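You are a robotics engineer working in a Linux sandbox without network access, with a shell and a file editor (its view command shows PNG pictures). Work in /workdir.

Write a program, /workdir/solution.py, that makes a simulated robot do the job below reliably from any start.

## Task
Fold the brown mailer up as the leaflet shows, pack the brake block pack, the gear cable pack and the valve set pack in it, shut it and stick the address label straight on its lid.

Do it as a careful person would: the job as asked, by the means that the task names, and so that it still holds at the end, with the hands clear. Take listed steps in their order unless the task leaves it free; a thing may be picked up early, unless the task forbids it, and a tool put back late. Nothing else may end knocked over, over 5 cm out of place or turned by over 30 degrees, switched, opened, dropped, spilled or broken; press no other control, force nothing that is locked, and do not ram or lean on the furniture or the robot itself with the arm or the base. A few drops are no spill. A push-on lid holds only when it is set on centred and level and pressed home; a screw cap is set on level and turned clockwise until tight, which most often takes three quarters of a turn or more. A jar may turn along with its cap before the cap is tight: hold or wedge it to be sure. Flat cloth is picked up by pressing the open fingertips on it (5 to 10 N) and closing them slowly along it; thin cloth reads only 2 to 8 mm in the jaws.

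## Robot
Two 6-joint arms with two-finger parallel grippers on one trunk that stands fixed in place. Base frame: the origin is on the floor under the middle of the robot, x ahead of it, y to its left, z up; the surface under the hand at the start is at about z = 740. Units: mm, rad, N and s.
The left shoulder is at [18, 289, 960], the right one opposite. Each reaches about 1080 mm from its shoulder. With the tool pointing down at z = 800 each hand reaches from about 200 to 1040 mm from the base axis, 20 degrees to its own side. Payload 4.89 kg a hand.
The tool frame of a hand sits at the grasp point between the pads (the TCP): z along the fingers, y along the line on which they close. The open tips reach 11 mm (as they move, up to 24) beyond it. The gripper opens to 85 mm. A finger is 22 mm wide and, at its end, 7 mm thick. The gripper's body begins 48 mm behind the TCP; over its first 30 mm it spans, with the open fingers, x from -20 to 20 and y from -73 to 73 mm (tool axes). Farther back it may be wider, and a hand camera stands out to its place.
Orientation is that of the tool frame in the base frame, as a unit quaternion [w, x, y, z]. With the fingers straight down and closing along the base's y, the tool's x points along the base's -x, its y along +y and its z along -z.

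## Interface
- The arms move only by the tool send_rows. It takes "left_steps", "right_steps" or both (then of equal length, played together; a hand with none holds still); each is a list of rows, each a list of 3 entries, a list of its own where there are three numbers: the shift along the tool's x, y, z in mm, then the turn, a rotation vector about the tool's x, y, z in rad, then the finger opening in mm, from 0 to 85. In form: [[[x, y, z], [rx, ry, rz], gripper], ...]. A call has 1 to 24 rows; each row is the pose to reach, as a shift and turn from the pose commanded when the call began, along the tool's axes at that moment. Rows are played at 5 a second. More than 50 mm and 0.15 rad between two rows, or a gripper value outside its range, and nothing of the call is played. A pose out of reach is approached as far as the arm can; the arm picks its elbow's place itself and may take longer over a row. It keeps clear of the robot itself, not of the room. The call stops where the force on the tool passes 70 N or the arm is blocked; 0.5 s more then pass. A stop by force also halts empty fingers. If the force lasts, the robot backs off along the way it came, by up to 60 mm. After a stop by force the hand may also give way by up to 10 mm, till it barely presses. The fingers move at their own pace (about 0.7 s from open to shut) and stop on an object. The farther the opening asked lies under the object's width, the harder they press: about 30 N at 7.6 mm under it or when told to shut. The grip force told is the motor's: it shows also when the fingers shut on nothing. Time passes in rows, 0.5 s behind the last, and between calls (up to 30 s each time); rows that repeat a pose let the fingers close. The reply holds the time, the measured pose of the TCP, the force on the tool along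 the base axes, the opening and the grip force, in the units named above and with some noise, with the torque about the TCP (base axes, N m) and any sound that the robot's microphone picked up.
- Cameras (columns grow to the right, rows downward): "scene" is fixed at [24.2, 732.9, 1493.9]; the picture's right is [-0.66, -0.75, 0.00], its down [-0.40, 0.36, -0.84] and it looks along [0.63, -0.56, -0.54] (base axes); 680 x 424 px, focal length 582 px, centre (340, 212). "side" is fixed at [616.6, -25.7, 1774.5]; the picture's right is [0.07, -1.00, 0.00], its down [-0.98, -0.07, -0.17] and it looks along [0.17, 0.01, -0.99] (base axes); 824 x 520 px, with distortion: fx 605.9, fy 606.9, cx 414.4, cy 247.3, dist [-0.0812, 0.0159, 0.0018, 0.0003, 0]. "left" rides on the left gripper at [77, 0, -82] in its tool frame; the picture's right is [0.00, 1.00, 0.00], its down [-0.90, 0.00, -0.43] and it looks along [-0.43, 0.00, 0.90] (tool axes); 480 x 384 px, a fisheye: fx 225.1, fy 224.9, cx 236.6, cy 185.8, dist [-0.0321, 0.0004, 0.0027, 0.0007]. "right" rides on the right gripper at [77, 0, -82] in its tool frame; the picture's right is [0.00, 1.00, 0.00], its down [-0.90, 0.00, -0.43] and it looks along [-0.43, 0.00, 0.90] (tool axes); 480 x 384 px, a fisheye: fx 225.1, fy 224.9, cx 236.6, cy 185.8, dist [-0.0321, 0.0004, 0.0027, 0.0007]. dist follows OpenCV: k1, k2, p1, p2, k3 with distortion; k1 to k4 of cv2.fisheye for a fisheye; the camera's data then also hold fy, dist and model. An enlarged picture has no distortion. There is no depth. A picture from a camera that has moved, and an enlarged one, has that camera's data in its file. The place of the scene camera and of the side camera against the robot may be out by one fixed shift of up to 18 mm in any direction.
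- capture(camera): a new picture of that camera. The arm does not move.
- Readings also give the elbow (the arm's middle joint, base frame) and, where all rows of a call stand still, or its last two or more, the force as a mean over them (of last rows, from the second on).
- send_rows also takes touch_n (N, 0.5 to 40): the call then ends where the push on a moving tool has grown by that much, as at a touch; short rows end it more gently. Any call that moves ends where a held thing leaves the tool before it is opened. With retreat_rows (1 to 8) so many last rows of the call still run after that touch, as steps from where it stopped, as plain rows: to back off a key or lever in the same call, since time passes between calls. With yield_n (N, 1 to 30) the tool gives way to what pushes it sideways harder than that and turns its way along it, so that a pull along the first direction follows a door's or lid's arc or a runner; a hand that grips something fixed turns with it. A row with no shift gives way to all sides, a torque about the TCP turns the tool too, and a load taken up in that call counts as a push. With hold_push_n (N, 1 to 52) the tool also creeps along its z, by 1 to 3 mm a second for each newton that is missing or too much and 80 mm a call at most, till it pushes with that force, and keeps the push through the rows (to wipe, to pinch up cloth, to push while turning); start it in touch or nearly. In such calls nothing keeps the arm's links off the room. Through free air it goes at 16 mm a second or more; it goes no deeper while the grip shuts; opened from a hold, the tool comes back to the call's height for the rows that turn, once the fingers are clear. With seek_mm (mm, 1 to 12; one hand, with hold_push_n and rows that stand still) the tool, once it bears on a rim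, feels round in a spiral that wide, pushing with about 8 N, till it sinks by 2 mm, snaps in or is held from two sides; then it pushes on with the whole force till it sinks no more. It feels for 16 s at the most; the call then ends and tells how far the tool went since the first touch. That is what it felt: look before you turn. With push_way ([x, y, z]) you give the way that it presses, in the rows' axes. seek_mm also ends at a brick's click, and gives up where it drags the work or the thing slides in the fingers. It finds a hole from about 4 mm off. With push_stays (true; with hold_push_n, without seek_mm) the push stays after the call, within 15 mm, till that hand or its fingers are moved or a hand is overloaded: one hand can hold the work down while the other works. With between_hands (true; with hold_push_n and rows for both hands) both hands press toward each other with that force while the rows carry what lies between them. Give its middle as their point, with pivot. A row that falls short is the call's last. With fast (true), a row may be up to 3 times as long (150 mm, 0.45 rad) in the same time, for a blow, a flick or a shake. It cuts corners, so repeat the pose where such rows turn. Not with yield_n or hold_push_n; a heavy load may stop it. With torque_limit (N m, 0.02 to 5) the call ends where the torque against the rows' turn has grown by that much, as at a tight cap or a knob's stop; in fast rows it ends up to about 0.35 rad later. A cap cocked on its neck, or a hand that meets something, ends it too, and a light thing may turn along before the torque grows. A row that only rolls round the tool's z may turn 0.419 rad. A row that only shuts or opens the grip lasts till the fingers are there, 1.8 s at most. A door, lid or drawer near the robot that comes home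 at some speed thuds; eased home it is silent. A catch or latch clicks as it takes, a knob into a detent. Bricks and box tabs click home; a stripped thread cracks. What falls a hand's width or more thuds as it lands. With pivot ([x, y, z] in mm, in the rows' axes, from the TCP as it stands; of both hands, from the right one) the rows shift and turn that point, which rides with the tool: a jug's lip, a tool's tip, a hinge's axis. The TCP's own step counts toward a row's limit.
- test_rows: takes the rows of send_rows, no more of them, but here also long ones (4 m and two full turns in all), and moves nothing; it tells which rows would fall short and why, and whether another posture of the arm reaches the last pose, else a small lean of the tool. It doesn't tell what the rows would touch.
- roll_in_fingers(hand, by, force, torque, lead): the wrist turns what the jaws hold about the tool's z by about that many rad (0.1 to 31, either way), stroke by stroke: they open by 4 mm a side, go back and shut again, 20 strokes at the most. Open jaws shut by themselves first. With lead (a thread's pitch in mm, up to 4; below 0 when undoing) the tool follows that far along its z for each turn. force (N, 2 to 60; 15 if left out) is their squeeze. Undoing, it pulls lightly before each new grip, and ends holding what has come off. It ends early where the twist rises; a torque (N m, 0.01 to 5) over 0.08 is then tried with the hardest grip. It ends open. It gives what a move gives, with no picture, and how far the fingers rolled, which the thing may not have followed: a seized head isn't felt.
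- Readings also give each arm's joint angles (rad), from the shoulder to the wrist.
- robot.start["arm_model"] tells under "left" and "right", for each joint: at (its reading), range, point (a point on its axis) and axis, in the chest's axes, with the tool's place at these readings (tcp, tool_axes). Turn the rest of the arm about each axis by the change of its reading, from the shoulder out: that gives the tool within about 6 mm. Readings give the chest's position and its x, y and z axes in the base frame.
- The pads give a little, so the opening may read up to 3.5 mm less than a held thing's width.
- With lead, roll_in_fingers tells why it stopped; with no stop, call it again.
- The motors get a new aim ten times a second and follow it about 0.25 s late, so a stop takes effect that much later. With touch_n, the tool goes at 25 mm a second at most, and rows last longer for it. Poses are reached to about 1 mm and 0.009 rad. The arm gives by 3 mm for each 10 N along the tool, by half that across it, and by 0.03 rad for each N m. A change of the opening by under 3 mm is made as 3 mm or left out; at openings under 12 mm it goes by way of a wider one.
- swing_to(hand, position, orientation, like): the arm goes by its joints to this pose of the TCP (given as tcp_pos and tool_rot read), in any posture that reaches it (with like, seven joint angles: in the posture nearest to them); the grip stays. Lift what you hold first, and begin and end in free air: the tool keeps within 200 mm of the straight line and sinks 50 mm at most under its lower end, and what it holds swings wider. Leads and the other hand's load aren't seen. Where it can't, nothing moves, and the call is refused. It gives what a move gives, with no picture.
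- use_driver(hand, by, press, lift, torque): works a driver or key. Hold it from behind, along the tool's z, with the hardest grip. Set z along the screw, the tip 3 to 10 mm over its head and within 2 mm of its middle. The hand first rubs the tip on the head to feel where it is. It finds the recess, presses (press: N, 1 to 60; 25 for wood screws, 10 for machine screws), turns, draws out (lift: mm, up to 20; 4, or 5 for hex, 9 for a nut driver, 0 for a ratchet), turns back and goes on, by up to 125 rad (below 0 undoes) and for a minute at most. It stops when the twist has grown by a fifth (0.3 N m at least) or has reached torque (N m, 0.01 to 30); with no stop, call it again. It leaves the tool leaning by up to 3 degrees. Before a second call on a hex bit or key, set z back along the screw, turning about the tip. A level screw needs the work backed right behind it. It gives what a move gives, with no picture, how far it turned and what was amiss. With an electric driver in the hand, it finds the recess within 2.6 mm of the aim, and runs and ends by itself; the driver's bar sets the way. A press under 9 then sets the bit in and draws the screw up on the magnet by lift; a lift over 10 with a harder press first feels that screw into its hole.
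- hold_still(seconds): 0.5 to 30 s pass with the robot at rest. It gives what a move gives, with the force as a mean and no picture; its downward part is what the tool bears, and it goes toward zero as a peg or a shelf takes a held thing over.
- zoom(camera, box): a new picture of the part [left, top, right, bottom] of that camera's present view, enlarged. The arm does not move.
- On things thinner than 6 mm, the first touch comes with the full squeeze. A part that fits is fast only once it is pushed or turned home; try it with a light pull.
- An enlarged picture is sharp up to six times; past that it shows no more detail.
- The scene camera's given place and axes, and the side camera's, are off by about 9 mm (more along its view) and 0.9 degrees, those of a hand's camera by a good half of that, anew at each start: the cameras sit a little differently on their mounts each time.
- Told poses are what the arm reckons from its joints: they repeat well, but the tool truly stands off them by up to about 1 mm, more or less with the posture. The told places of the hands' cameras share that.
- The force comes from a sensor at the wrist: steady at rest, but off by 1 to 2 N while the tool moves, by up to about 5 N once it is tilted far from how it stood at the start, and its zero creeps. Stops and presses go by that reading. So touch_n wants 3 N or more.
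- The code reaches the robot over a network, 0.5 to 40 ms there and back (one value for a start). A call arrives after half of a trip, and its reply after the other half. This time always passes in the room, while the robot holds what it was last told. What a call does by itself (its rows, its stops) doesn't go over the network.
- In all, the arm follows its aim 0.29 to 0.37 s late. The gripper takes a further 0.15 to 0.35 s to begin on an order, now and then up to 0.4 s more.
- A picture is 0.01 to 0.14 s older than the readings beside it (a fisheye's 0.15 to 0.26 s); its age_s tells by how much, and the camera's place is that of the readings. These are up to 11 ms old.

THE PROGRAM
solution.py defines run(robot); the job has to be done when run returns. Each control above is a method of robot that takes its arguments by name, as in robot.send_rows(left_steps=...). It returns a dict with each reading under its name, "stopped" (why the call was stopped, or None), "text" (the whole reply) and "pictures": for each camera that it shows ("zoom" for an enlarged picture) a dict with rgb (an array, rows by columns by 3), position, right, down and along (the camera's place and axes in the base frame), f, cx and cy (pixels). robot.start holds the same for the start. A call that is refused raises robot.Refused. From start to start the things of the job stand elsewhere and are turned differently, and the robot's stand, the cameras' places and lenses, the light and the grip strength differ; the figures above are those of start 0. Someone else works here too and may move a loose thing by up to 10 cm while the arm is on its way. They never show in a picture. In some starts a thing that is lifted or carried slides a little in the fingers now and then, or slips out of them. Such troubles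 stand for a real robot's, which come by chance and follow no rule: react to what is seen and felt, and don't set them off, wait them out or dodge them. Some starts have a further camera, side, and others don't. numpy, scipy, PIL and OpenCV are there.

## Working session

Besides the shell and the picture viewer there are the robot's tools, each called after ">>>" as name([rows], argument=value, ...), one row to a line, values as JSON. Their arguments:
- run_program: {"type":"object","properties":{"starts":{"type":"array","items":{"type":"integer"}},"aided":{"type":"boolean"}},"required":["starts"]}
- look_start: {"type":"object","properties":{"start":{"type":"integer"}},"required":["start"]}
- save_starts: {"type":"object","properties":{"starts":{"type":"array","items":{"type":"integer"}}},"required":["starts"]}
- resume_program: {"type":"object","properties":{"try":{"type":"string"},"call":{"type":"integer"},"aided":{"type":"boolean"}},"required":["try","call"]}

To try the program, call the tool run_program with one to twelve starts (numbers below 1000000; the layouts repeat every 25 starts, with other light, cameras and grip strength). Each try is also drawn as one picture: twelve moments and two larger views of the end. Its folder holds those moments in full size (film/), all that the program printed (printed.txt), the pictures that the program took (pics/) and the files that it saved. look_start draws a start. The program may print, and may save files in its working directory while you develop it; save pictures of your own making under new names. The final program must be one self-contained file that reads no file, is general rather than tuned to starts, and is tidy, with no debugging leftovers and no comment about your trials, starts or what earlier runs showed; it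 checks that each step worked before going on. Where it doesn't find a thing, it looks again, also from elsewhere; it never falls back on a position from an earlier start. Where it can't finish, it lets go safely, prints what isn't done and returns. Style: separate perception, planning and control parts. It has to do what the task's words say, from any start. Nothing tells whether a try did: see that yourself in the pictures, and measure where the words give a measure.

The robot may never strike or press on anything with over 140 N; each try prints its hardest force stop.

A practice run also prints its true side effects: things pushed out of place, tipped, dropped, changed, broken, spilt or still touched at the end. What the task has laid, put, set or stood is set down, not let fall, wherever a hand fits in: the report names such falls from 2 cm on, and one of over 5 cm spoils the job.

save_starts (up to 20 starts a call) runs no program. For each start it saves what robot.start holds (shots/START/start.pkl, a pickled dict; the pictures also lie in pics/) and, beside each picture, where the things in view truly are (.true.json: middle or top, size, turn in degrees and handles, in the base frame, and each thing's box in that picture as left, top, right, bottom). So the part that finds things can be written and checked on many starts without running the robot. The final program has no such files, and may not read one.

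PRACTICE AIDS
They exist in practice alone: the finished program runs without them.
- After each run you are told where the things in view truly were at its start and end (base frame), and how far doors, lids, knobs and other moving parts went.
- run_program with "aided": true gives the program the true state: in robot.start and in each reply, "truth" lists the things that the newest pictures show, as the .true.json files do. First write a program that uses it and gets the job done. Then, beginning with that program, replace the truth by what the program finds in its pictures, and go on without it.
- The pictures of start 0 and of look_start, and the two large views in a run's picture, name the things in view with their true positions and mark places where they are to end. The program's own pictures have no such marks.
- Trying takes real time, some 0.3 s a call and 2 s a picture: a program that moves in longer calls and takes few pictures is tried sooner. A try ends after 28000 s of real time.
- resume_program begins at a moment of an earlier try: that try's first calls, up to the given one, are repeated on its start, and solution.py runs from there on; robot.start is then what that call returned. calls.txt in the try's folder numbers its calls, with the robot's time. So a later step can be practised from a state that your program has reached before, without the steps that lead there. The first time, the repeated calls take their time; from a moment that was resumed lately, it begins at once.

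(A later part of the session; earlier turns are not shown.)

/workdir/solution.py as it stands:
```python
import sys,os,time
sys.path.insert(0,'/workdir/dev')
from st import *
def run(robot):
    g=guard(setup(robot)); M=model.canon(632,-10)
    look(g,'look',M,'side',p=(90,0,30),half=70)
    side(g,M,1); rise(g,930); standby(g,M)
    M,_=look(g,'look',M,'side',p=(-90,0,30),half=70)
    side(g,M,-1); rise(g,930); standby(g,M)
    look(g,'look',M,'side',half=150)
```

```bash
cd /workdir/dev; cat model.py; cat kin.py; cat topview.py
```

```text
"""Offline geometry: blank, hands, arms; clearances and drawing."""
from base import *
from kin import *
import cv2
from scipy.spatial import cKDTree, ConvexHull
def mir(P): return [(-x,y) for x,y in P][::-1]
PAN={}
def add(n,par,pt,ax,poly): PAN[n]=(par,pt,ax,np.array(poly,float))
add('base',None,None,None,[(-93.4,-54),(93.4,-54),(93.4,54),(-93.4,54)])
add('front wall','base',(0,-54),(-1,0,0),[(-91,-113),(91,-113),(91,-54),(-91,-54)])
add('back wall','base',(0,54),(1,0,0),[(-91,54),(91,54),(91,112.8),(-91,112.8)])
add('lid','back wall',(0,112.8),(1,0,0),[(-83,112.8),(83,112.8),(83,218),(-83,218)])
add('tuck flap','lid',(0,217.5),(1,0,0),[(-77.8,217.5),(77.8,217.5),(77.8,250),(72,264),(58,270.3),(-58,270.3),(-72,264),(-77.8,250)])
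for n,s in(('right',1),('left',-1)):
    f=(lambda P:P) if s>0 else mir
    ax=(0,-s,0)
    EAR=[(90,57.5),(140,57.5),(140,95.5),(116,109),(90,111.5)]
    add(n+' back ear','back wall',(90*s,0),ax,f(EAR))
    add(n+' front ear','front wall',(90*s,0),ax,f([(x,-y) for x,y in EAR][::-1]))
    add(n+' outer wall','base',(93.4*s,0),ax,f([(93.4,-55.5),(152.3,-55.5),(152.3,55.5),(93.4,55.5)]))
    add(n+' wall top',n+' outer wall',(152.3*s,0),ax,f([(152.3,-51.5),(159.1,-51.5),(159.1,51.5),(152.3,51.5)]))
    add(n+' inner wall',n+' wall top',(159.1*s,0),ax,f([(159.1,-51.5),(216.8,-48.3),(216.8,48.3),(159.1,51.5)]))
    add(n+' lid wing','lid',(82.2*s,0),ax,f([(82.2,115),(97,118.5),(109,127),(120,140),(132.3,161),(132.3,194),(82.2,211)]))
def frames(A):
    F={'base':np.eye(4)}
    for n,(par,pt,ax,_) in PAN.items():
        if par: F[n]=F[par]@turn(ax,A.get(n,0),(pt[0],pt[1],1.5))
    return F
def prism(poly,z0,z1): return np.vstack([np.c_[poly,np.full(len(poly),z)] for z in(z0,z1)])
def box(x,y,z): return np.array([[a,b,c] for a in x for b in y for c in z],float)
def cyl(a,b,r,n=14):
    a=np.array(a,float);b=np.array(b,float);R=axes(b-a,[0.31,0.53,0.79]);t=np.linspace(0,2*np.pi,n,endpoint=False)
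    c=r*np.c_[np.cos(t),np.sin(t),0*t]@R.T; return np.vstack([a+c,b+c])
def ex(poly,hx): return np.array([[x,y,z] for y,z in poly for x in(-hx,hx)],float)
def hand_parts(w):
    L=tip_len(w); h=w/2; P=[]
    ky=np.interp(w,[0,40,85],[57,62,66]); kz=np.interp(w,[0,40,85],[-64,-75,-90])
    for s in(1,-1):
        m=np.array([1,s,1])
        P.append(('pad',box((-11,11),(h,h+7),(L-37.5,L))*m))
        P.append(('finger',ex([(h+6,L-6.5),(h+11,L-6.5),(h+13,L-12),(h+13,L-42),(h+6,L-42)],7.5)*m))
        P.append(('knuckle',ex([(h,L-37.5),(h+13,L-37.5),(h+32,L-44),(h+33,L-52),(h,L-52)],14)*m))
        P.append(('knuckle',ex([(h+20,L-48),(h+33,L-48),(ky+7,kz+2),(ky+2,kz-8),(ky-8,kz-4)],14)*m))
        P.append(('knuckle',ex([(h+1,L-45),(h+14,L-45),(20,-85),(6,-80)],19)*m))
        P.append(('knuckle',ex([(ky,kz+6),(ky,kz-7),(30,-92),(30,-78)],6)*m))
    P.append(('palm',ex([(-15,-48),(15,-48),(30,-60),(43,-85),(38,-102),(-38,-102),(-43,-85),(-30,-60)],20)))
    P.append(('body',cyl((0,0,-102),(0,0,-200),39)))
    P.append(('box',box((-54,-30),(-18,18),(-125,-84))))
    P.append(('cam',ex([(0,0)],0)[:0].tolist() or np.array([[x,y,z] for x,z in((68,-96),(90,-85),(101,-108),(78,-120)) for y in(-20,20)],float)))
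    P.append(('cam',cyl((38,0,-126),(75,0,-110),7,6)))
    return P
def sample(V,d):
    h=ConvexHull(V); out=[]
    for t in h.simplices:
        a,b,c=V[t]; n=int(max(np.linalg.norm(a-b),np.linalg.norm(a-c),np.linalg.norm(b-c))/d)+1
        i,j=np.mgrid[0:n+1,0:n+1]; k=i+j<=n; out.append(a+np.outer(i[k]/n,b-a)+np.outer(j[k]/n,c-a))
    P=np.vstack(out); _,u=np.unique(np.round(P/(d*.7)),axis=0,return_index=True)
    return np.vstack([P[u],V])
_c={}
def cloud(w):
    w=round(w/2)*2
    if w not in _c:
        P=[(n,sample(V,{'pad':2,'finger':2.5,'body':7}.get(n,4))) for n,V in hand_parts(w)]
        _c[w]=(np.vstack([p for _,p in P]),np.concatenate([[n]*len(p) for n,p in P]))
    return _c[w]
def arm_segs(arm,q):
    p=arm.points(q); c=arm.chain(q); T=arm.fk(q); a=c[2][:3,:3]@arm.ax[2]
    s=np.sign((p[4]-p[3])@a); a=a*s
    return [(p[1],p[2],62),(p[2]+a*130,p[2]-a*40,62),(p[2]+a*125,p[3]+a*(125+(p[2]-p[3])@a),46),(p[3]+a*(80+(p[2]-p[3])@a),p[4],46),
            (p[4]-unit(p[5]-p[4])*25,p[5],46),(p[5]-T[:3,2]*25,apply(T,(0,0,-200)),46)]
def pdist(P,poly):
    """signed distance of points to a 3 mm prism"""
    a=poly; b=np.roll(poly,-1,0); e=b-a; Q=P[:,None,:2]-a
    t=np.clip((Q*e).sum(2)/(e*e).sum(1),0,1); d=np.linalg.norm(Q-t[...,None]*e,axis=2).min(1)
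    ins=(e[:,0]*Q[...,1]-e[:,1]*Q[...,0]>=0).all(1); d=np.where(ins,-d,d); dz=np.abs(P[:,2]-1.5)-1.5
    return np.where((d<0)&(dz<0),np.maximum(d,dz),np.hypot(np.maximum(d,0),np.maximum(dz,0)))
def clear(T,w,A,lim=6,skip=()):
    """hand pose in the mailer frame against the panels and the table"""
    P,N=cloud(w); P=apply(T,P); out={}
    for n,Fm in frames(A).items():
        Q=apply(inv(Fm),P); poly=PAN[n][3]
        k=(np.abs(Q[:,2]-1.5)<lim+1.5)&(Q[:,:2]>poly.min(0)-lim).all(1)&(Q[:,:2]<poly.max(0)+lim).all(1)
        if k.any():
            d=pdist(Q[k],poly)
            for part in set(N[k][d<lim]):
                if (part,n) not in skip: out[str(part)+'/'+n]=round(float(d[N[k]==part].min()),1)
    for part in set(N[P[:,2]<lim]):
        if part not in('pad','finger'): out[str(part)+'/table']=round(float(P[N==part,2].min()),1)
    return out
def hands_gap(Ta,wa,Tb,wb):
    return float(cKDTree(apply(Ta,cloud(wa)[0])).query(apply(Tb,cloud(wb)[0][::2]))[0].min())
def segpts(S):
    return np.vstack([np.c_[np.linspace(a,b,12),np.full(12,r)] for a,b,r in S])
def arms_gap(arms,qs,ws):
    S=[segpts(arm_segs(a,q)) for a,q in zip(arms,qs)]; Ts=[a.fk(q) for a,q in zip(arms,qs)]
    d=(np.linalg.norm(S[0][:,None,:3]-S[1][None,:,:3],axis=2)-S[0][:,3:]-S[1][:,3]).min()
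    for i in(0,1): d=min(d,(cKDTree(apply(Ts[i],cloud(ws[i])[0][::3])).query(S[1-i][:,:3])[0]-S[1-i][:,3]).min())
    return float(min(d,hands_gap(Ts[0],ws[0],Ts[1],ws[1])))
def solve(arm,T,q=None):
    q=arm.at if q is None else q; A=arm.fk(q); d,a=gap(A,T); ok=True
    for t in np.linspace(0,1,int(max(d/80,a/.3))+2)[1:]: q,ok=arm.ik(blend(A,T,t),q)
    return q,ok
def draw(A,hands=(),az=20,el=30,scale=1.3,size=(520,440),ctr=(0,20,80),extra=()):
    obj=[(apply(Fm,prism(PAN[n][3],0,3)),(110,160,205)) for n,Fm in frames(A).items()]
    for i,(T,w) in enumerate(hands): obj+=[(apply(T,V),((190,130,110),(110,120,200))[i%2]) for n,V in hand_parts(w)]
    obj+=list(extra)
    f=np.array([-np.sin(rad(az))*np.cos(rad(el)),np.cos(rad(az))*np.cos(rad(el)),-np.sin(rad(el))]); r=unit(np.cross(f,[0,0,1])); d=np.cross(f,r)
    W,Hh=size; im=np.full((Hh,W,3),255,np.uint8); zb=np.full((Hh,W),1e9); yy,xx=np.mgrid[0:Hh,0:W]
    for V,col in obj:
        Q=(V-ctr)@np.c_[r,d,f]*scale+[W/2,Hh/2,0]; h=ConvexHull(Q)
        for t,e in zip(h.simplices,h.equations):
            if e[2]>-1e-3: continue
            m=np.zeros((Hh,W),np.uint8); cv2.fillConvexPoly(m,np.round(Q[t,:2]).astype(np.int32),1); k=np.nonzero(m)
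            z=-(e[3]+e[0]*k[1]+e[1]*k[0])/e[2]; z=np.clip(z,Q[t,2].min(),Q[t,2].max()); u=z<zb[k]; k=(k[0][u],k[1][u]); zb[k]=z[u]
            im[k]=np.array(col)*(0.55+0.45*abs(e[:3]@unit([.35,.6,.7])))
    return im
def sheet(ims,name,cols=3):
    ims=list(ims)
    while len(ims)%cols: ims.append(255+0*ims[0])
    cv2.imwrite('/workdir/pics/'+name+'.png',np.vstack([np.hstack(ims[i:i+cols]) for i in range(0,len(ims),cols)]))
_st=pickle.load(open('/workdir/shots/0/start.pkl','rb')); ARMS=[Arm(_st,h) for h in H]
def check(M,steps,lim=5,name=None,az=30,el=25,q0=None,every=1,pick=None,scale=1.1):
    """steps: (tag,L,wl,R,wr,angles), poses in the mailer frame"""
    q=q0 or [None,None]; ims=[]
    for i,(tag,L,wl,R,wr,A) in enumerate(steps):
        o=[]; Ts=(L,R); ws=(wl,wr)
        for k in(0,1):
            if Ts[k] is None: continue
            q[k],ok=solve(ARMS[k],M@Ts[k],q[k]); m=ARMS[k].margin(q[k])
            o.append('LR'[k]+('' if ok else ' NOIK')+' m%.2f(j%d) w%.2f'%(m.min(),m.argmin()+1,q[k][4])+' '+str(clear(Ts[k],ws[k],A,lim)).replace("'",''))
        if L is not None and R is not None: o.append('gap %.0f'%arms_gap(ARMS,q,ws))
        if i%every==0: print(tag,' | '.join(o))
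        if name and (pick is None or i in pick): ims.append(draw(A,[(T,w) for T,w in zip(Ts,ws) if T is not None],az=az,el=el,scale=scale,size=(440,380)))
    if name: sheet(ims,name)
    return q
def tp(p,z,x,off=(0,0,24)):
    R=axes(z,x); return pose(np.array(p,float)-R@np.array(off,float),R)
def lean(t,az):
    """tool z for a hand whose body leans t degrees towards azimuth az (0 = +X, 90 = +Y)"""
    return -np.array([np.sin(rad(t))*np.cos(rad(az)),np.sin(rad(t))*np.sin(rad(az)),np.cos(rad(t))])
def canon(x=720,y=-40): return pose([x,y,740],rot([0,0,1],-90))
def inside(Q,poly):
    e=np.roll(poly,-1,0)-poly; D=Q[:,None,:2]-poly
    return (e[:,0]*D[...,1]-e[:,1]*D[...,0]>=0).all(1)
def against(A,name,p,side,z,x,w=0,finger=0,extra=0,off=(0,0,0)):
    """hand whose fingertip rests on a panel at p (flat blank coordinates); side -1 outer face, +1 inner face"""
    F=frames(A)[name]; R=axes(z,x); face=1.5+1.5*side
    T=pose(apply(F,(*p,face))-R@np.add((0,finger*(w/2+3),tip_len(w)),off),R)
    P,N=cloud(w); k=((N=='pad')|(N=='finger'))&(P[:,1]*finger>=0)
    Q=apply(inv(F)@T,P[k]); Q=Q[inside(Q,PAN[name][3])]
    return pose(F[:3,2]*side*((side*(face-Q[:,2])).max()-extra))@T
def worst(T,w,A,target=(),lim=14):
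    c=clear(T,w,A,lim,[(p,n) for p in('pad','finger') for n in target])
    return min([(v,k) for k,v in c.items()],default=(lim,''))
def reach(k,T,Ms=(canon(620,-20),canon(730,-20))):
    m=9
    for M in Ms:
        q,ok=solve(ARMS[k],M@T); m=min(m,ARMS[k].margin(q).min() if ok else -1,abs(np.sin(q[4]))*2-.3)
    return m
def search(fn,states,k=1,leans=(0,10,20,30,40),azs=range(-180,180,30),rolls=range(-180,180,30),top=6,other=None,lim=14):
    """fn(state,z,x)->(T,w,A,targets); one orientation for all states"""
    out=[]
    for t in leans:
        for az in (azs if t else [0]):
            for r in rolls:
                z=lean(t,az); x=np.array([np.cos(rad(r)),np.sin(rad(r)),0]); b=(lim,'')
                for s in states:
                    T,w,A,tg=fn(s,z,x); c=worst(T,w,A,tg,lim); b=min(b,(c[0],f'{c[1]}@{s}'))
                    if b[0]<0.5: break
                if b[0]>=0.5: out.append((b,t,az,r))
    out.sort(key=lambda o:(-o[0][0],o[1])); n=0
    for b,t,az,r in out:
        z=lean(t,az); x=np.array([np.cos(rad(r)),np.sin(rad(r)),0]); P=[fn(s,z,x) for s in (states[0],states[-1])]
        m=min(reach(k,p[0]) for p in P)
        if m<0.15: continue
        gp=min(hands_gap(p[0],p[1],*other) for p in P) if other else 99
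        if gp<15: continue
        print(f'  lean {t} az {az} cam {r}: {b} reach {m:.2f} gap {gp:.0f}'); n+=1
        if n>=top: break
from base import *
import pickle
class Arm:
    def __init__(s,start,h):
        m=start['arm_model'][h]; k=[0,1,3,4,5,6]
        C=pose(start['chest position'],np.array(start['chest axes']).T)
        s.at=np.array(m['at'])[k]; s.range=np.array(m['range'])[k]
        s.pt=apply(C,np.array(m['point'])[k]); s.ax=np.array([unit(C[:3,:3]@np.array(m['axis'][i])) for i in k])
        A=np.array(m['tool_axes'])
        s.T0=C@pose(m['tcp'],axes(A[2],A[0]))
        s.K=[np.array([[0,-a[2],a[1]],[a[2],0,-a[0]],[-a[1],a[0],0]]) for a in s.ax]
    def chain(s,q):
        T=np.eye(4); out=[]
        for i in range(6):
            d=q[i]-s.at[i]; K=s.K[i]; R=np.eye(3)+np.sin(d)*K+(1-np.cos(d))*K@K
            T=T@pose(s.pt[i]-R@s.pt[i],R); out.append(T)
        return out
    def fk(s,q): return s.chain(q)[-1]@s.T0
    def points(s,q):
        c=s.chain(q); return np.array([apply(c[i],s.pt[i]) for i in range(6)])
    def ik(s,T,q):
        q=np.array(q,float)
        for it in range(60):
            c=s.chain(q); F=c[-1]@s.T0
            e=np.r_[(T[:3,3]-F[:3,3])/300,Rot.from_matrix(T[:3,:3]@F[:3,:3].T).as_rotvec()]
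            if np.abs(e).max()<2e-4: return q,True
            J=np.zeros((6,6))
            for i in range(6):
                a=c[i][:3,:3]@s.ax[i]; J[:3,i]=np.cross(a,F[:3,3]-apply(c[i],s.pt[i]))/300; J[3:,i]=a
            d=J.T@np.linalg.solve(J@J.T+1e-4*np.eye(6),e); q+=d*min(1,0.3/np.abs(d).max())
        return q,False
    def margin(s,q): return np.minimum(q-s.range[:,0],s.range[:,1]-q)
def joints(r,h): return np.array(r[h+'_joint angles'])[[0,1,3,4,5,6]]
if __name__=='__main__':
    st=pickle.load(open('/workdir/shots/0/start.pkl','rb'))
    np.set_printoptions(precision=3)
    a=Arm(st,'right'); print(a.fk([-0.145, 0.628, 1.941, 3.143, 0.96, -3.061]))
    a=Arm(st,'left'); print(a.fk([0.421, 1.002, 1.018, 2.019, 1.567, 0.421]))
    a=Arm(st,'right')
    for x in ([0,0,1],[1,0,0],[-1,0,0],[0,0,-1]):
        T=pose([700,-30,1150],axes([0,1,0],x)); q=a.at
        for t in np.linspace(0,1,20): q,ok=a.ik(blend(a.T0,T,t),q)
        print(x,q,ok,a.margin(q).min())
from base import *
import pickle,cv2,sys
def project(c,P):
    d=np.asarray(P,float)-np.array(c['position']); X=d@np.array(c['right']);Y=d@np.array(c['down']);Z=d@np.array(c['along'])
    x,y=X/Z,Y/Z; k=c.get('dist')
    if k is not None and 'fish' in str(c.get('model')):
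        r=np.hypot(X,Y); t=np.arctan2(r,Z); s=t*(1+k[0]*t**2+k[1]*t**4+k[2]*t**6+k[3]*t**8)/np.maximum(r,1e-9); x,y=X*s,Y*s
    elif k is not None:
        r2=x*x+y*y; s=1+k[0]*r2+k[1]*r2**2; x,y=x*s+2*k[2]*x*y+k[3]*(r2+2*x*x),y*s+k[2]*(r2+2*y*y)+2*k[3]*x*y
    return np.stack([c['cx']+c['f']*x,c['cy']+c.get('fy',c['f'])*y],-1)
def top(c,x=(520,1200),y=(-700,700),z=740,s=4):
    X,Y=np.meshgrid(np.arange(x[1],x[0],-s),np.arange(y[1],y[0],-s),indexing='ij')
    uv=project(c,np.stack([X,Y,0*X+z],-1)).astype(np.float32)
    return cv2.remap(c['rgb'],uv[...,0],uv[...,1],cv2.INTER_LINEAR)
if __name__=='__main__':
    ims=[]
    for i in range(25):
        st=pickle.load(open(f'/workdir/shots/{i}/start.pkl','rb')); im=top(st['pictures']['side'])[...,::-1].copy()
        cv2.line(im,(0,145),(350,145),(0,0,255),1); cv2.line(im,(175,0),(175,170),(0,0,255),1); cv2.putText(im,str(i),(3,14),0,0.5,(0,255,255),1); ims.append(im)
    cv2.imwrite('/workdir/pics/tops.png',np.vstack([np.hstack(ims[i:i+5]) for i in range(0,25,5)]))
```

```bash
cd /workdir/dev; cat st.py
```

```text
"""aided prototype of the stages"""
from xp import *
from model import lean
import model
TIP=np.array([(a*x,b*y,z) for x,y,z in((11,4,0),(7.5,11,-6.5),(7.5,13,-12)) for a in(1,-1) for b in(1,-1)],float)
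DOWN=np.array([0,0,-1.])
def finger(p,d,z,x,w=0):
    """closed fingertip that touches the plane through p with normal -d (mailer frame)"""
    R=axes(z,x); d=unit(d); h=((TIP@R.T)@d).max()
    return pose(np.array(p,float)-d*h-R[:,2]*tip_len(w),R)
def up(T,z): return shift(z=z)@T
def sc(a): return np.sin(rad(a)),np.cos(rad(a))
def span(a,b,step=5): return np.linspace(a,b,int(abs(a-b)/step)+2)
def tipm(g,h,M): return apply(inv(M)@g.meas(h),(0,0,tip_len(g.grip[h])))
def rise(g,z=900,hs=H):
    g.move(**{h:[up(g.cmd[h],max(0,z-g.cmd[h][2,3]))] for h in hs})
def rep(g,tag,M): print(*[f'{h[0]}F{np.round(F(g,h,M)).astype(int).tolist()}'.replace(' ','') for h in H],end=' ')
def look(g,tag,M,cam='scene',p=(0,0,40),half=200): return state(g,tag,cam,apply(M,p),half)
def lowest(p,z,x,d):
    """closed fingertip with its lowest corner on the side d at p"""
    R=axes(z,x); c=TIP[:4]@R.T; k=np.argmax(c@(DOWN+0.01*np.asarray(d,float)))
    return pose(np.array(p,float)-c[k]-R[:,2]*24,R)
SHORT=lambda n:''.join(w[0] for w in n.split()) if ' ' in n else n
def truth(g,tag=None):
    """true frame and angles from the last reply"""
    t=g.truth['brown mailer']; M=pose([*t['centre'][:2],740],rot([0,0,1],t['yaw']))
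    A={x['name'][13:]:x['now'] for x in g.r.get('truth',[]) if 'now' in x}
    if tag is not None: print(tag,t['centre'],t['yaw'],t['tilt'],' '.join(f'{SHORT(k)}={v:.0f}' for k,v in sorted(A.items()) if abs(v)>1.5))
    return M
def settle(g):
    for h in H: g.sync(h)
def find_edge(g,y=-330):
    P=lambda x,z:pose((x,y,740+z+24),axes(DOWN,(-1,0,0)))
    g.move(right=[(P(520,80),0),P(520,-12)]); g.move(right=[P(720,-12)],touch_n=4,mm=10)
    x=g.meas('right')[0,3]+11; g.move(right=[P(x-30,-12),P(x-30,100)]); print('edge',x); return x
def drag(g,G):
    for i in range(5):
        M=truth(g,'drag'); d,a=gap(M,G)
        if d<4 and a<0.02: break
        def P(s,t): return pose(apply(blend(M,G,t),(s*150,20,3+24)),axes(DOWN,(-1,0,0)))
        g.move(left=[(up(P(-1,0),60),0),up(P(-1,0),2)],right=[(up(P(1,0),60),0),up(P(1,0),2)])
        S=[0,0]+list(np.linspace(0,1.2,6))
        g.move(left=[up(P(-1,t),-4) for t in S],right=[up(P(1,t),-4) for t in S],mm=12); rise(g,830)
    return M
def dwell(g,t=3): g.note(g.robot.hold_still(seconds=t))
def ramp(a,hinge,length,t,extra=0,over=10):
    """fingertip, leaning t towards the front, under a panel that points to the front from hinge and is raised by a"""
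    z=lean(t,-90); R=axes(z,(0,-1,0)); s,c=sc(a); n=np.array([0,s,c]); u=np.array([0,-c,s]); hinge=np.array(hinge,float)
    if a<90-t: return pose(hinge+length*u-1.5*n+over*z+11*R[:,0]-24*z,R)
    return finger(hinge+(length-over)*u+(extra-1.5)*n,n,z,(0,-1,0))
def kink(a): return ramp(a,(38,54,1.5),167,min(45,82-a),over=14)
def front(a,extra=0): return ramp(a,(38,-54,1.5),58.8,np.interp(a,[45,120],[45,15]),extra)
WALL_HOLD=finger((10,88,3),DOWN,lean(20,180),(-1,0,0))
def hold(g,L,n=20,w=0,h='left',above=70):
    g.move(**{h:[(up(L,above),w),up(L,16)]}); g.sync(h); g.move(**{h:[up(L,1)]},mm=5); bear(g,h,n,k=2.5)
def kink_back(g,M):
    settle(g)
    S=pose(-22*M[:3,1])@M@kink(-3)
    hold(g,M@WALL_HOLD)
    g.move(right=[(up(S,130),0),up(S,60)]); g.move(right=[S,M@kink(-3)],mm=15)
    g.move(right=[M@kink(a) for a in span(-3,62,4)],mm=15); dwell(g); rep(g,'kink',M); truth(g,'kink')
    g.move(right=[M@kink(a) for a in span(62,14,6)]+[pose(-30*M[:3,1])@M@kink(14)],mm=20); truth(g,'rest')
    g.move(left=[up(g.cmd['left'],60)]); return truth(g,'free')
def front_wall(g,M):
    settle(g)
    hold(g,M@finger((-15,25,3),DOWN,lean(40,180),(-1,0,0))); M=truth(g,'held')
    S=pose(-22*M[:3,1])@M@front(-8)
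    g.move(right=[S,M@front(-8)],mm=15)
    g.move(right=[M@front(a) for a in span(-8,155)]+[M@front(155,4.5)],mm=8); dwell(g); truth(g,155)
    g.move(right=[M@front(a) for a in span(155,75,10)]); rise(g)
    return truth(g,'front')
def behind(a,r,X,bend=0,z=lean(20,0),extra=0):
    """right fingertip behind the back wall and lid; the lid leads the wall by bend"""
    s,c=sc(a); p=np.array([X,54+min(r,58.8)*c,1.5+min(r,58.8)*s])
    if r>58.8: s,c=sc(a+bend); p+=(r-58.8)*np.array([0,c,s])
    n=np.array([0,-s,c])
    return finger(p+n*(extra-1.5),n,z,(1,0,0))
def wing(a,bend=10):
    """right finger against the far edge of the right wing"""
    if a+bend>=90: return behind(a,133,97,bend)
    s,c=sc(a); p=np.array([97,54+58.8*c,1.5+58.8*s]); s,c=sc(a+bend); p+=92*np.array([0,c,s])
    return finger(p+(0,1.5*s,-18),(0,-1,0),lean(20,0),(1,0,0))
BASE_HOLD=finger((10,-7,3),DOWN,lean(40,180),(0,-1,0))
SIDE_HOLD=model.tp((-172,9,3),lean(25,180),(-1,0,0),(11,0,tip_len(56)))
def slide(k):
    """from the wing (0) down to the back wall (1)"""
    a=124+14*k; return behind(a,133-85*k,97-60*min(1,k*1.5),10*(1-k),lean(20+15*k,55*k))
def squash(a,extra=0): return behind(a,48,37,z=lean(35,55),extra=extra)
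LID_HINGE=(-25,54+58.8*sc(155)[1],1.5+58.8*sc(155)[0])
def recline(a): return ramp(a,LID_HINGE,157.5,min(45,85-a),over=14)
def back_wall(g,M):
    settle(g)
    L=M@BASE_HOLD; hold(g,L,21,above=110); M=truth(g,'held')
    S=pose(15*M[:3,1])@M@wing(20,0)
    g.move(right=[up(S,130),S]); g.move(right=[M@wing(a,min(10,a-20)) for a in span(20,82,4)],mm=14); dwell(g); rep(g,82,M); truth(g,82)
    g.move(right=[M@wing(a,0) for a in span(85,33,6)],mm=20); M=truth(g,'rest')
    g.move(left=[up(L,110)]); hold(g,M@SIDE_HOLD,20,56,above=110)
    g.move(right=[M@wing(a,min(10,a-33)) for a in span(33,124,4)],mm=14); rep(g,124,M); truth(g,124)
    g.move(right=[M@slide(k) for k in np.linspace(0,1,14)],mm=10); rep(g,'slid',M); M=truth(g,'slid')
    g.move(right=[M@squash(a) for a in span(138,155,3)]+[M@squash(155,4.5)]); dwell(g); rep(g,155,M); truth(g,155)
    S=pose(-25*M[:3,1])@M@recline(20); L=g.cmd['left']
    g.move(left=[up(L,40),(M@shift(-30,-130,60)@inv(M)@L,0),M@shift(x=-120)@inv(M)@S,S]); truth(g,'let go')
    g.move(left=[M@recline(a) for a in span(20,76,4)],mm=15); dwell(g); rep(g,'reclined',M); truth(g,'reclined')
    g.move(left=[M@recline(a) for a in span(76,38,6)]+[pose(-40*M[:3,1])@M@recline(38)],mm=20); truth(g,'left off')
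# ---- ears and sides; written for the right side, mirrored for the left
def mirror(T,s):
    if s>0: return T
    S=np.diag([-1.,1,1,1]); return S@T@np.diag([1.,-1,1,1])
def hands(s): return ('right','left') if s>0 else ('left','right')
def release(k):
    a=155-65*min(k,1); return shift(y=45*max(0,k-1),x=70*max(0,k-1))@behind(a,48-20*min(k,1),37,z=lean(35,55))
def release_back(g,M):
    g.move(left=[up(g.cmd['left'],40)]); hold(g,M@SIDE_HOLD,20,56,above=110)
    g.move(right=[M@release(k) for k in np.linspace(0,2,16)],mm=15); truth(g,'released')
    g.move(right=[up(pose(120*M[:3,0])@g.cmd['right'],60)],left=[up(g.cmd['left'],110)]); return truth(g,'back')
from model import against
def cam(r): return np.array([sc(r)[1],sc(r)[0],0])
UP={'front wall':88,'back wall':88,'lid':-22}
IN_HOLD=against({},'base',(-38,0),1,lean(11,205),cam(-122))
def ear(a,f,r=35,z=22):
    """f=1 back ear, -1 front ear"""
    n='right back ear' if f>0 else 'right front ear'
    t=lean(np.interp(a,[20,80],[45,40]),np.interp(a,[-35,20,80,150],[30,5,-10,-55])) if f>0 else lean(np.interp(a,[60,150],[24,38]),np.interp(a,[110,150],[0,12]))
    return against({**UP,n:a},n,(90+r,f*(54+z)),-1,t,cam(np.interp(a,[0,80],[-125,-100]) if f>0 else -100))
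def ears(g,M,s,top=149):
    w,o=hands(s); settle(g)
    hold(g,M@mirror(IN_HOLD,s),20,h=o,above=130); M=truth(g,'held')
    P=lambda T:M@mirror(T,s)
    for f in(1,-1):
        S=shift(x=35,y=8*f)@ear(-35,f)
        g.move(**{w:[(up(P(shift(x=50)@S),90),0),P(S)]})
        g.move(**{w:[P(ear(a,f)) for a in span(-35,top,8)]},mm=14); dwell(g); rep(g,top,M); truth(g,top)
        g.move(**{w:[P(ear(a,f)) for a in span(top,70,12)]+[P(shift(x=60,z=70)@ear(70,f))]},mm=25); truth(g,'rest')
    g.move(**{o:[up(g.cmd[o],130)]}); return truth(g,'ears')
def lift(a):
    az=np.interp(a,[15,65],[-90,-60])
    return against({'right outer wall':a},'right outer wall',(142,-55.5),-1,lean(58,az),cam(-90),off=(-11,0,-12))
def heave(a):
    w=np.interp(a,[55,85],[0,44]); z=lean(np.interp(a,[35,90],[58,25]),0)
    return against({'right outer wall':a},'right inner wall',(np.interp(a,[15,50],[208,193]),0),-1,z,cam(-90),w,INNER),w
INNER=1 if axes(DOWN,cam(-90))[0,1]<0 else -1
def chain(b): return {'right outer wall':90,'right wall top':min(b,90),'right inner wall':max(b-90,0)}
def roll(b):
    """pose and opening"""
    z=lean(np.interp(b,[0,60,110,150,175],[25,15,8,0,-5]),0); w=44; r=36
    for i in range(4):
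        T=against(chain(b),'right inner wall',(159.1+r,0),-1,z,cam(-90),w,INNER)
        if b<85: break
        w+=95.2-min(apply(T,(0,-INNER*w/2,tip_len(w)-d))[0] for d in(0,40))
    return T,w
def upright(g,M,s=1):
    w,o=hands(s); P=lambda T:M@mirror(T,s)
    B=lambda a:against({'back wall':a},'back wall',(84,88),-1,lean(55,20),cam(-140))
    g.move(**{w:[(up(P(shift(x=70,y=10)@B(74)),70),0),P(shift(x=40)@B(74)),P(B(74))]}); g.move(**{w:[P(B(94))]},mm=5); truth(g,'back')
    g.move(**{w:[P(B(80)),P(shift(x=60)@B(80))]},mm=20)
    B=lambda a:against({'front wall':a},'front wall',(70,-100),-1,lean(30,-50),cam(-100))
    g.move(**{w:[P(shift(x=90,z=30)@B(72)),P(B(72))]}); g.move(**{w:[P(B(94))]},mm=5); truth(g,'front')
    g.move(**{w:[P(B(70)),P(shift(x=50,z=30)@B(70))]},mm=20); truth(g,'upright')
def side(g,M,s,held=False):
    w,o=hands(s); settle(g)
    hold(g,M@mirror(IN_HOLD,s),28,h=o,above=130); M=truth(g,'held')
    P=lambda T:M@mirror(T,s)
    if s>0: upright(g,M,s)
    S=shift(y=-25)@lift(-8)
    g.move(**{w:[(up(P(shift(x=40)@S),130),0),P(S)]})
    g.move(**{w:[P(lift(a)) for a in span(-8,66,4)]},mm=12); dwell(g,2); rep(g,0,M); truth(g,66)
    g.move(**{w:[P(lift(a)) for a in span(66,16,6)]+[P(shift(y=-35)@lift(16))]},mm=20); M=truth(g,'rest')
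    S=shift(x=30)@heave(15)[0]
    g.move(**{w:[P(shift(y=-110,z=25)@S),P(S)]})
    g.move(**{w:[(P(heave(a)[0]),heave(a)[1]) for a in span(15,90,4)]},mm=12); rep(g,0,M); M=truth(g,'up')
    g.move(**{w:[(P(roll(b)[0]),44) for b in span(0,80,5)]},mm=8); rep(g,0,M); truth(g,80)
    g.move(**{w:[P(foot(*p)) for p in ((52,55,6),(53,20,0),(56,11,-5),(66,11,-5))]},mm=6)
    g.move(**{w:[P(foot(*p)) for p in ((72,13,-5),(92,22,-5),(93,23,-5))]},mm=2); rep(g,0,M); truth(g,'out')
    g.move(**{w:[P(foot(*p)) for p in ((94,18,-5),(95,9,-5))]},mm=2); rep(g,0,M); truth(g,'down')
    g.move(**{w:[P(foot(72,12,-5)),P(foot(72,75,0)),(P(model.tp((88,0,72),DOWN,cam(-90))),0)]}); M=truth(g,'open')
    g.move(**{w:[P(model.tp((87.5,0,z),DOWN,cam(-90))) for z in(64,55,55)]},mm=3); rep(g,0,M); truth(g,'top')
    g.move(**{w:[up(g.cmd[w],40)]}); truth(g,'free')
def foot(x,z,t): return model.tp((x,0,z),lean(t,0),cam(-90),(0,INNER*22,tip_len(44)))
STANDBY=model.tp((190,-30,150),lean(10,0),cam(-100))
def standby(g,M,hs=H): g.move(**{h:[(M@mirror(STANDBY,1 if h=='right' else -1),0)] for h in hs})
def fine(g,*N): A=g.angles(); print('   ',*[f'{SHORT(n)}={A[n]}' for n in N],g.truth['brown mailer']['centre'],g.r['right_grip_width'],g.r['right_finger_force'])
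```

```bash
cd /workdir; ls runs/041_start0 runs/041_start0/pics runs/041_start0/film; cat runs/041_start0/printed.txt | tail -30; ls start0/pics pics | head -100; python3 -c "
import json
for t in json.load(open('shots/0/pics/000_side.true.json')): print(t)
" 2>&1 | head -40
```

```text
runs/041_start0:
calls.txt
film
film.png
pics
printed.txt
solution.py

runs/041_start0/film:
00_251s.png
01_265s.png
02_265s.png
03_284s.png
04_300s.png
05_318s.png
06_318s.png
07_336s.png
08_357s.png
09_377s.png
10_377s.png
11_381s.png

runs/041_start0/pics:
127_zoom.json
127_zoom.png
157_zoom.json
157_zoom.png
180_zoom.json
180_zoom.png
look [([632.0, -10.0, 741.0], -90.0, 0)] {'right lid wing': 0.6, 'right front ear': 82.8, 'left front ear': 82.4, 'left wall top': -0.6, 'right back ear': 81.0, 'left back ear': 80.5}
bear left [-6.9, 3.2, 27.5] 2
held [632.0, -10.0, 741.0] -90.0 0 bw=80 fw=80 lbe=80 lfe=82 lid=-21 rbe=81 rfe=83
back [632.0, -10.0, 741.0] -90.0 0 bw=92 fw=80 lbe=80 lfe=82 rbe=81 rfe=83
front [632.0, -10.0, 741.0] -90.0 0 bw=91 fw=93 lbe=80 lfe=82 lid=-21 rbe=81 rfe=83
upright [632.0, -10.0, 741.0] -90.0 0 bw=91 fw=87 lbe=80 lfe=82 lid=-21 rfe=83
lF[-2,-4,27] rF[3,0,-1] 66 [634.0, -10.0, 741.0] -90.0 0 bw=86 fw=86 lbe=80 lfe=82 rbe=85 rfe=85 row=60
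rest [634.0, -10.0, 741.0] -90.0 0 bw=86 fw=86 lbe=80 lfe=82 rfe=83 row=30
lF[-2,-3,26] rF[1,2,1] up [634.0, -10.0, 741.0] -90.0 0 bw=84 fw=84 lbe=80 lfe=82 rfe=89 riw=4 row=87 rwt=5
lF[-2,-3,26] rF[2,2,2] 80 [634.0, -10.0, 741.0] -90.0 0 bw=84 fw=84 lbe=80 lfe=82 rbe=90 rfe=90 riw=12 row=90 rwt=70
lF[3,-2,26] rF[-13,1,-6] out [634.0, -12.0, 741.0] -90.0 0 bw=84 fw=84 lbe=80 lfe=82 rbe=90 rfe=90 riw=109 row=90 rwt=71
lF[4,-2,26] rF[-14,0,8] down [634.0, -12.0, 741.0] -90.0 0 bw=84 fw=84 lbe=80 lfe=82 rbe=89 rfe=89 riw=102 row=90 rwt=79
open [634.0, -12.0, 741.0] -90.0 0 bw=84 fw=84 lbe=80 lfe=82 rbe=89 rfe=89 riw=100 row=90 rwt=80
    ['heard: click, click']
lF[3,-1,25] rF[0,-2,16] top [634.0, -12.0, 741.0] -90.0 0 bw=88 fw=88 lbe=80 lfe=82 rbe=90 rfe=90 riw=96 row=90 rwt=83
free [634.0, -12.0, 741.0] -90.0 0 bw=88 fw=88 lbe=80 lfe=82 rbe=90 riw=96 row=90 rwt=83
look [([633.0, -11.0, 741.0], -90.0, 0)] {'right wall top': 83.1, 'right front ear': 89.5, 'right outer wall': 89.5, 'left front ear': 82.4, 'right inner wall': 96.1, 'right back ear': 89.5}
bear right [-2.5, 4.0, 25.3] 2
held [634.0, -12.0, 742.0] -90.0 0 bw=88 fw=88 lfe=82 lid=-21 rbe=89 rfe=89 riw=94 row=89 rwt=85
lF[-1,0,-1] rF[-2,-1,25] 66 [635.0, -13.0, 743.0] -91.0 1 bw=88 fw=88 lfe=85 low=55 rbe=89 rfe=89 riw=94 row=89 rwt=86
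rest [635.0, -13.0, 742.0] -91.0 0 bw=88 fw=88 lfe=82 low=27 rbe=89 rfe=89 riw=94 row=89 rwt=86
lF[-1,-1,-1] rF[-3,1,24] up [635.0, -14.0, 742.0] -91.0 0 bw=88 fw=88 liw=4 lwt=5 rbe=89 rfe=89 riw=93 row=89 rwt=86
lF[-2,0,2] rF[-2,0,24] 80 [635.0, -14.0, 741.0] -91.0 0 lbe=90 lfe=90 liw=12 low=90 lwt=70 rbe=89 rfe=89 riw=93 row=89 rwt=86
lF[13,0,-6] rF[-4,0,25] out [635.0, -13.0, 743.0] -91.0 1 lbe=90 lfe=90 liw=110 low=90 lwt=71 rbe=89 rfe=89 riw=92 row=90 rwt=87
    ['heard: click, click']
lF[14,-2,8] rF[-9,2,22] down [635.0, -12.0, 741.0] -91.0 0 lbe=90 lfe=90 liw=100 low=90 lwt=80 rbe=89 rfe=89 riw=92 row=89 rwt=87
open [635.0, -12.0, 742.0] -91.0 0 bw=88 fw=88 liw=98 low=90 lwt=81 rbe=89 rfe=89 riw=92 row=89 rwt=87
lF[-1,-4,15] rF[-7,3,23] top [635.0, -13.0, 741.0] -91.0 0 lbe=90 lfe=90 liw=95 low=90 lwt=84 rbe=89 rfe=89 riw=92 row=89 rwt=87
free [635.0, -13.0, 742.0] -91.0 0 bw=89 fw=89 liw=95 lwt=85 rbe=89 rfe=89 riw=92 row=89 rwt=87
look [([634.0, -14.0, 741.0], -91.0, 0)] {'right wall top': 86.8, 'left wall top': 84.7, 'right outer wall': 89.5, 'right front ear': 89.5, 'left front ear': 89.5, 'right inner wall': 92.5, 'left outer wall': 89.5, 'left inner wall': 94.6}
pics:
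hand.png
outline.png
survey_0.png
survey_18.png
survey_9.png
t.png
tops.png

start0/pics:
000_left.json
000_left.png
000_right.json
000_right.png
000_scene.json
000_scene.png
000_side.json
000_side.png
time_s
things
```

View /workdir/start0/pics/000_side.png

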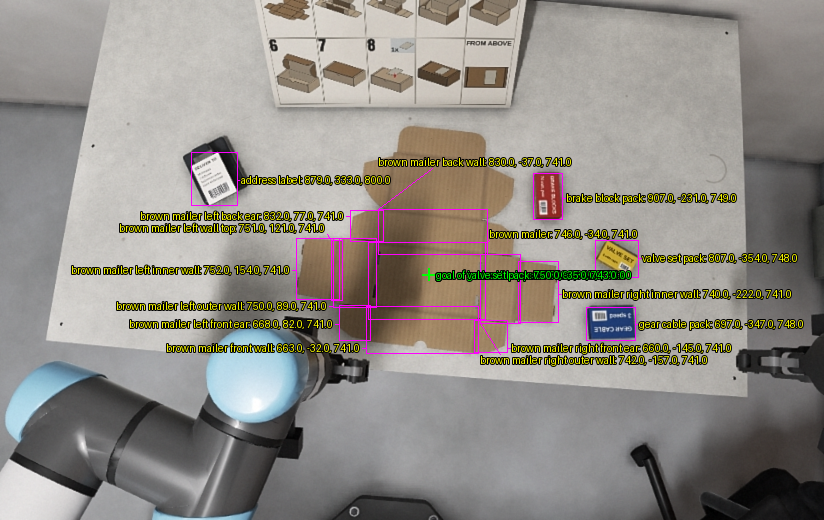

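View /workdir/runs/041_start0/pics/180_zoom.png

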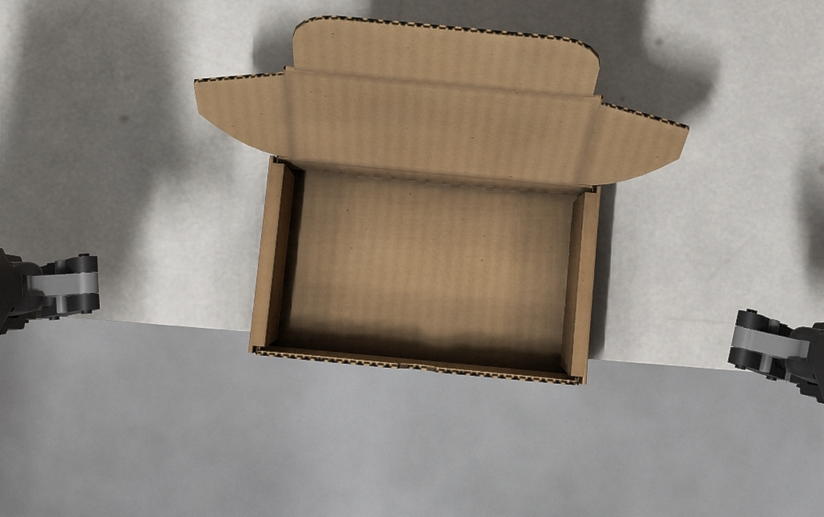

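```bash
cd /workdir; python3 -c "
import json
for t in json.load(open('shots/0/pics/000_side.true.json'))['things']: print(t)
" 2>&1 | cut -c1-420 | head -40; ls runs/00[1-4]*/pics
```

```text
{'name': 'brown mailer', 'centre': [746.0, -34.0, 741.0], 'size': [186.0, 108.0, 3.0], 'yaw': -92.0, 'tilt': 0, 'foot_top_z': [740.0, 743.0], 'box': [368, 242, 485, 319]}
{'name': 'brake block pack', 'centre': [907.0, -231.0, 749.0], 'size': [78.0, 42.0, 18.0], 'yaw': -174.0, 'tilt': 0, 'foot_top_z': [740.0, 758.0], 'box': [533, 173, 562, 219]}
{'name': 'brown mailer inside', 'top': [750.0, -35.0, 743.0], 'size': [142.0, 81.0], 'yaw': -92.0}
{'name': 'gear cable pack', 'centre': [697.0, -347.0, 748.0], 'size': [75.0, 52.0, 16.0], 'yaw': 96.0, 'tilt': 0, 'foot_top_z': [740.0, 756.0], 'box': [586, 307, 635, 340]}
{'name': 'valve set pack', 'centre': [807.0, -354.0, 748.0], 'size': [60.0, 36.0, 17.0], 'yaw': -116.0, 'tilt': 0, 'foot_top_z': [740.0, 757.0], 'box': [595, 240, 638, 277]}
{'name': 'address label', 'centre': [879.0, 333.0, 800.0], 'size': [50.0, 76.0, 0.0], 'yaw': -57.0, 'tilt': 0, 'foot_top_z': [800.0, 801.0], 'box': [191, 152, 237, 205]}
{'name': 'brown mailer left front ear', 'centre': [668.0, 82.0, 741.0], 'handles': [[672.0, 100.0, 741.0]], 'moves': 'turns', 'axis': [1.0, -0.03, 0.0], 'pivot': [665.0, 58.0, 741.0], 'now': -0.0, 'shut_open': [90.0, 0.0], 'box': [339, 305, 370, 340]}
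{'name': 'brown mailer front wall', 'centre': [663.0, -32.0, 741.0], 'moves': 'turns', 'axis': [0.03, 1.0, 0.0], 'pivot': [692.0, -33.0, 741.0], 'now': 0.0, 'shut_open': [90.0, 0.0], 'box': [366, 306, 478, 353]}
{'name': 'brown mailer left outer wall', 'centre': [750.0, 89.0, 741.0], 'moves': 'turns', 'axis': [1.0, -0.03, 0.0], 'pivot': [749.0, 59.0, 741.0], 'now': -0.0, 'shut_open': [90.0, 0.0], 'box': [333, 238, 376, 307]}
{'name': 'brown mailer left wall top', 'centre': [751.0, 121.0, 741.0], 'moves': 'turns', 'axis': [1.0, -0.03, 0.0], 'pivot': [751.0, 118.0, 741.0], 'now': 0.0, 'shut_open': [90.0, 0.0], 'box': [331, 240, 342, 300]}
{'name': 'brown mailer left inner wall', 'centre': [752.0, 154.0, 741.0], 'handles': [[753.0, 175.0, 741.0]], 'moves': 'turns', 'axis': [1.0, -0.03, 0.0], 'pivot': [751.0, 125.0, 741.0], 'now': 0.0, 'shut_open': [90.0, 0.0], 'box': [296, 238, 339, 299]}
{'name': 'brown mailer left back ear', 'centre': [832.0, 77.0, 741.0], 'handles': [[828.0, 95.0, 741.0]], 'moves': 'turns', 'axis': [1.0, -0.03, 0.0], 'pivot': [833.0, 53.0, 741.0], 'now': 0.0, 'shut_open': [90.0, 0.0], 'box': [350, 210, 383, 241]}
{'name': 'brown mailer right front ear', 'centre': [660.0, -145.0, 741.0], 'handles': [[663.0, -164.0, 741.0]], 'moves': 'turns', 'axis': [-1.0, 0.03, 0.0], 'pivot': [659.0, -122.0, 741.0], 'now': -0.0, 'shut_open': [90.0, 0.0], 'box': [474, 320, 507, 352]}
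{'name': 'brown mailer back wall', 'centre': [830.0, -37.0, 741.0], 'moves': 'turns', 'axis': [-0.03, -1.0, 0.0], 'pivot': [800.0, -36.0, 741.0], 'now': -0.0, 'shut_open': [90.0, 0.0], 'box': [378, 209, 487, 254]}
{'name': 'brown mailer right outer wall', 'centre': [742.0, -157.0, 741.0], 'moves': 'turns', 'axis': [-1.0, 0.03, 0.0], 'pivot': [743.0, -128.0, 741.0], 'now': -0.0, 'shut_open': [90.0, 0.0], 'box': [480, 254, 520, 323]}
{'name': 'brown mailer right inner wall', 'centre': [740.0, -222.0, 741.0], 'handles': [[739.0, -244.0, 741.0]], 'moves': 'turns', 'axis': [-1.0, 0.03, 0.0], 'pivot': [741.0, -193.0, 741.0], 'now': 0.0, 'shut_open': [90.0, 0.0], 'box': [518, 261, 558, 322]}
runs/002_start0/pics:
000_left.json
000_left.png
000_right.json
000_right.png
000_scene.json
000_scene.png
000_side.json
000_side.png
001_zoom.json
001_zoom.png
002_zoom.json
002_zoom.png
003_zoom.json
003_zoom.png
004_zoom.json
004_zoom.png
005_zoom.json
005_zoom.png
006_zoom.json
006_zoom.png
007_zoom.json
007_zoom.png
008_zoom.json
008_zoom.png
009_zoom.json
009_zoom.png
010_zoom.json
010_zoom.png
011_zoom.json
011_zoom.png

runs/004_start4/pics:
000_left.json
000_left.png
000_right.json
000_right.png
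000_scene.json
000_scene.png
000_side.json
000_side.png
```

```bash
cd /workdir; cat runs/002_start0/solution.py | head -30; python3 -c "
import cv2,numpy as np
ims=[cv2.imread(f'runs/002_start0/pics/{i:03d}_zoom.png') for i in range(1,12)]
ims=[cv2.resize(i,(400,int(400*i.shape[0]/i.shape[1]))) for i in ims]
ims=[np.vstack([i,np.zeros((max(0,330-i.shape[0]),400,3),np.uint8)])[:330] for i in ims]+[np.zeros((330,400,3),np.uint8)]
cv2.imwrite('pics/t.png',np.vstack([np.hstack(ims[i:i+4]) for i in (0,4,8)]))
"
```

```text
import numpy as np
from PIL import Image
def run(robot):
    print({k:(v if k not in('pictures',) else list(v)) for k,v in robot.start.items()})
    r=robot.zoom(camera="scene", box=[140,55,340,205])
    print(r['text'])
    print({k:v for k,v in r['pictures']['zoom'].items() if k!='rgb'}, r['pictures']['zoom']['rgb'].shape)
    r=robot.zoom(camera="scene", box=[145,85,245,160])
    r=robot.zoom(camera="scene", box=[225,60,325,135])
    r=robot.zoom(camera="scene", box=[165,135,265,210])
    r=robot.zoom(camera="scene", box=[245,110,345,185])
    r=robot.zoom(camera="side", box=[255,0,400,110])
    r=robot.zoom(camera="side", box=[390,0,535,110])
    r=robot.zoom(camera="side", box=[280,115,580,365])
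    r=robot.zoom(camera="side", box=[160,125,280,215])
    r=robot.zoom(camera="scene", box=[150,235,250,310])
    r=robot.zoom(camera="scene", box=[285,165,525,305])
```

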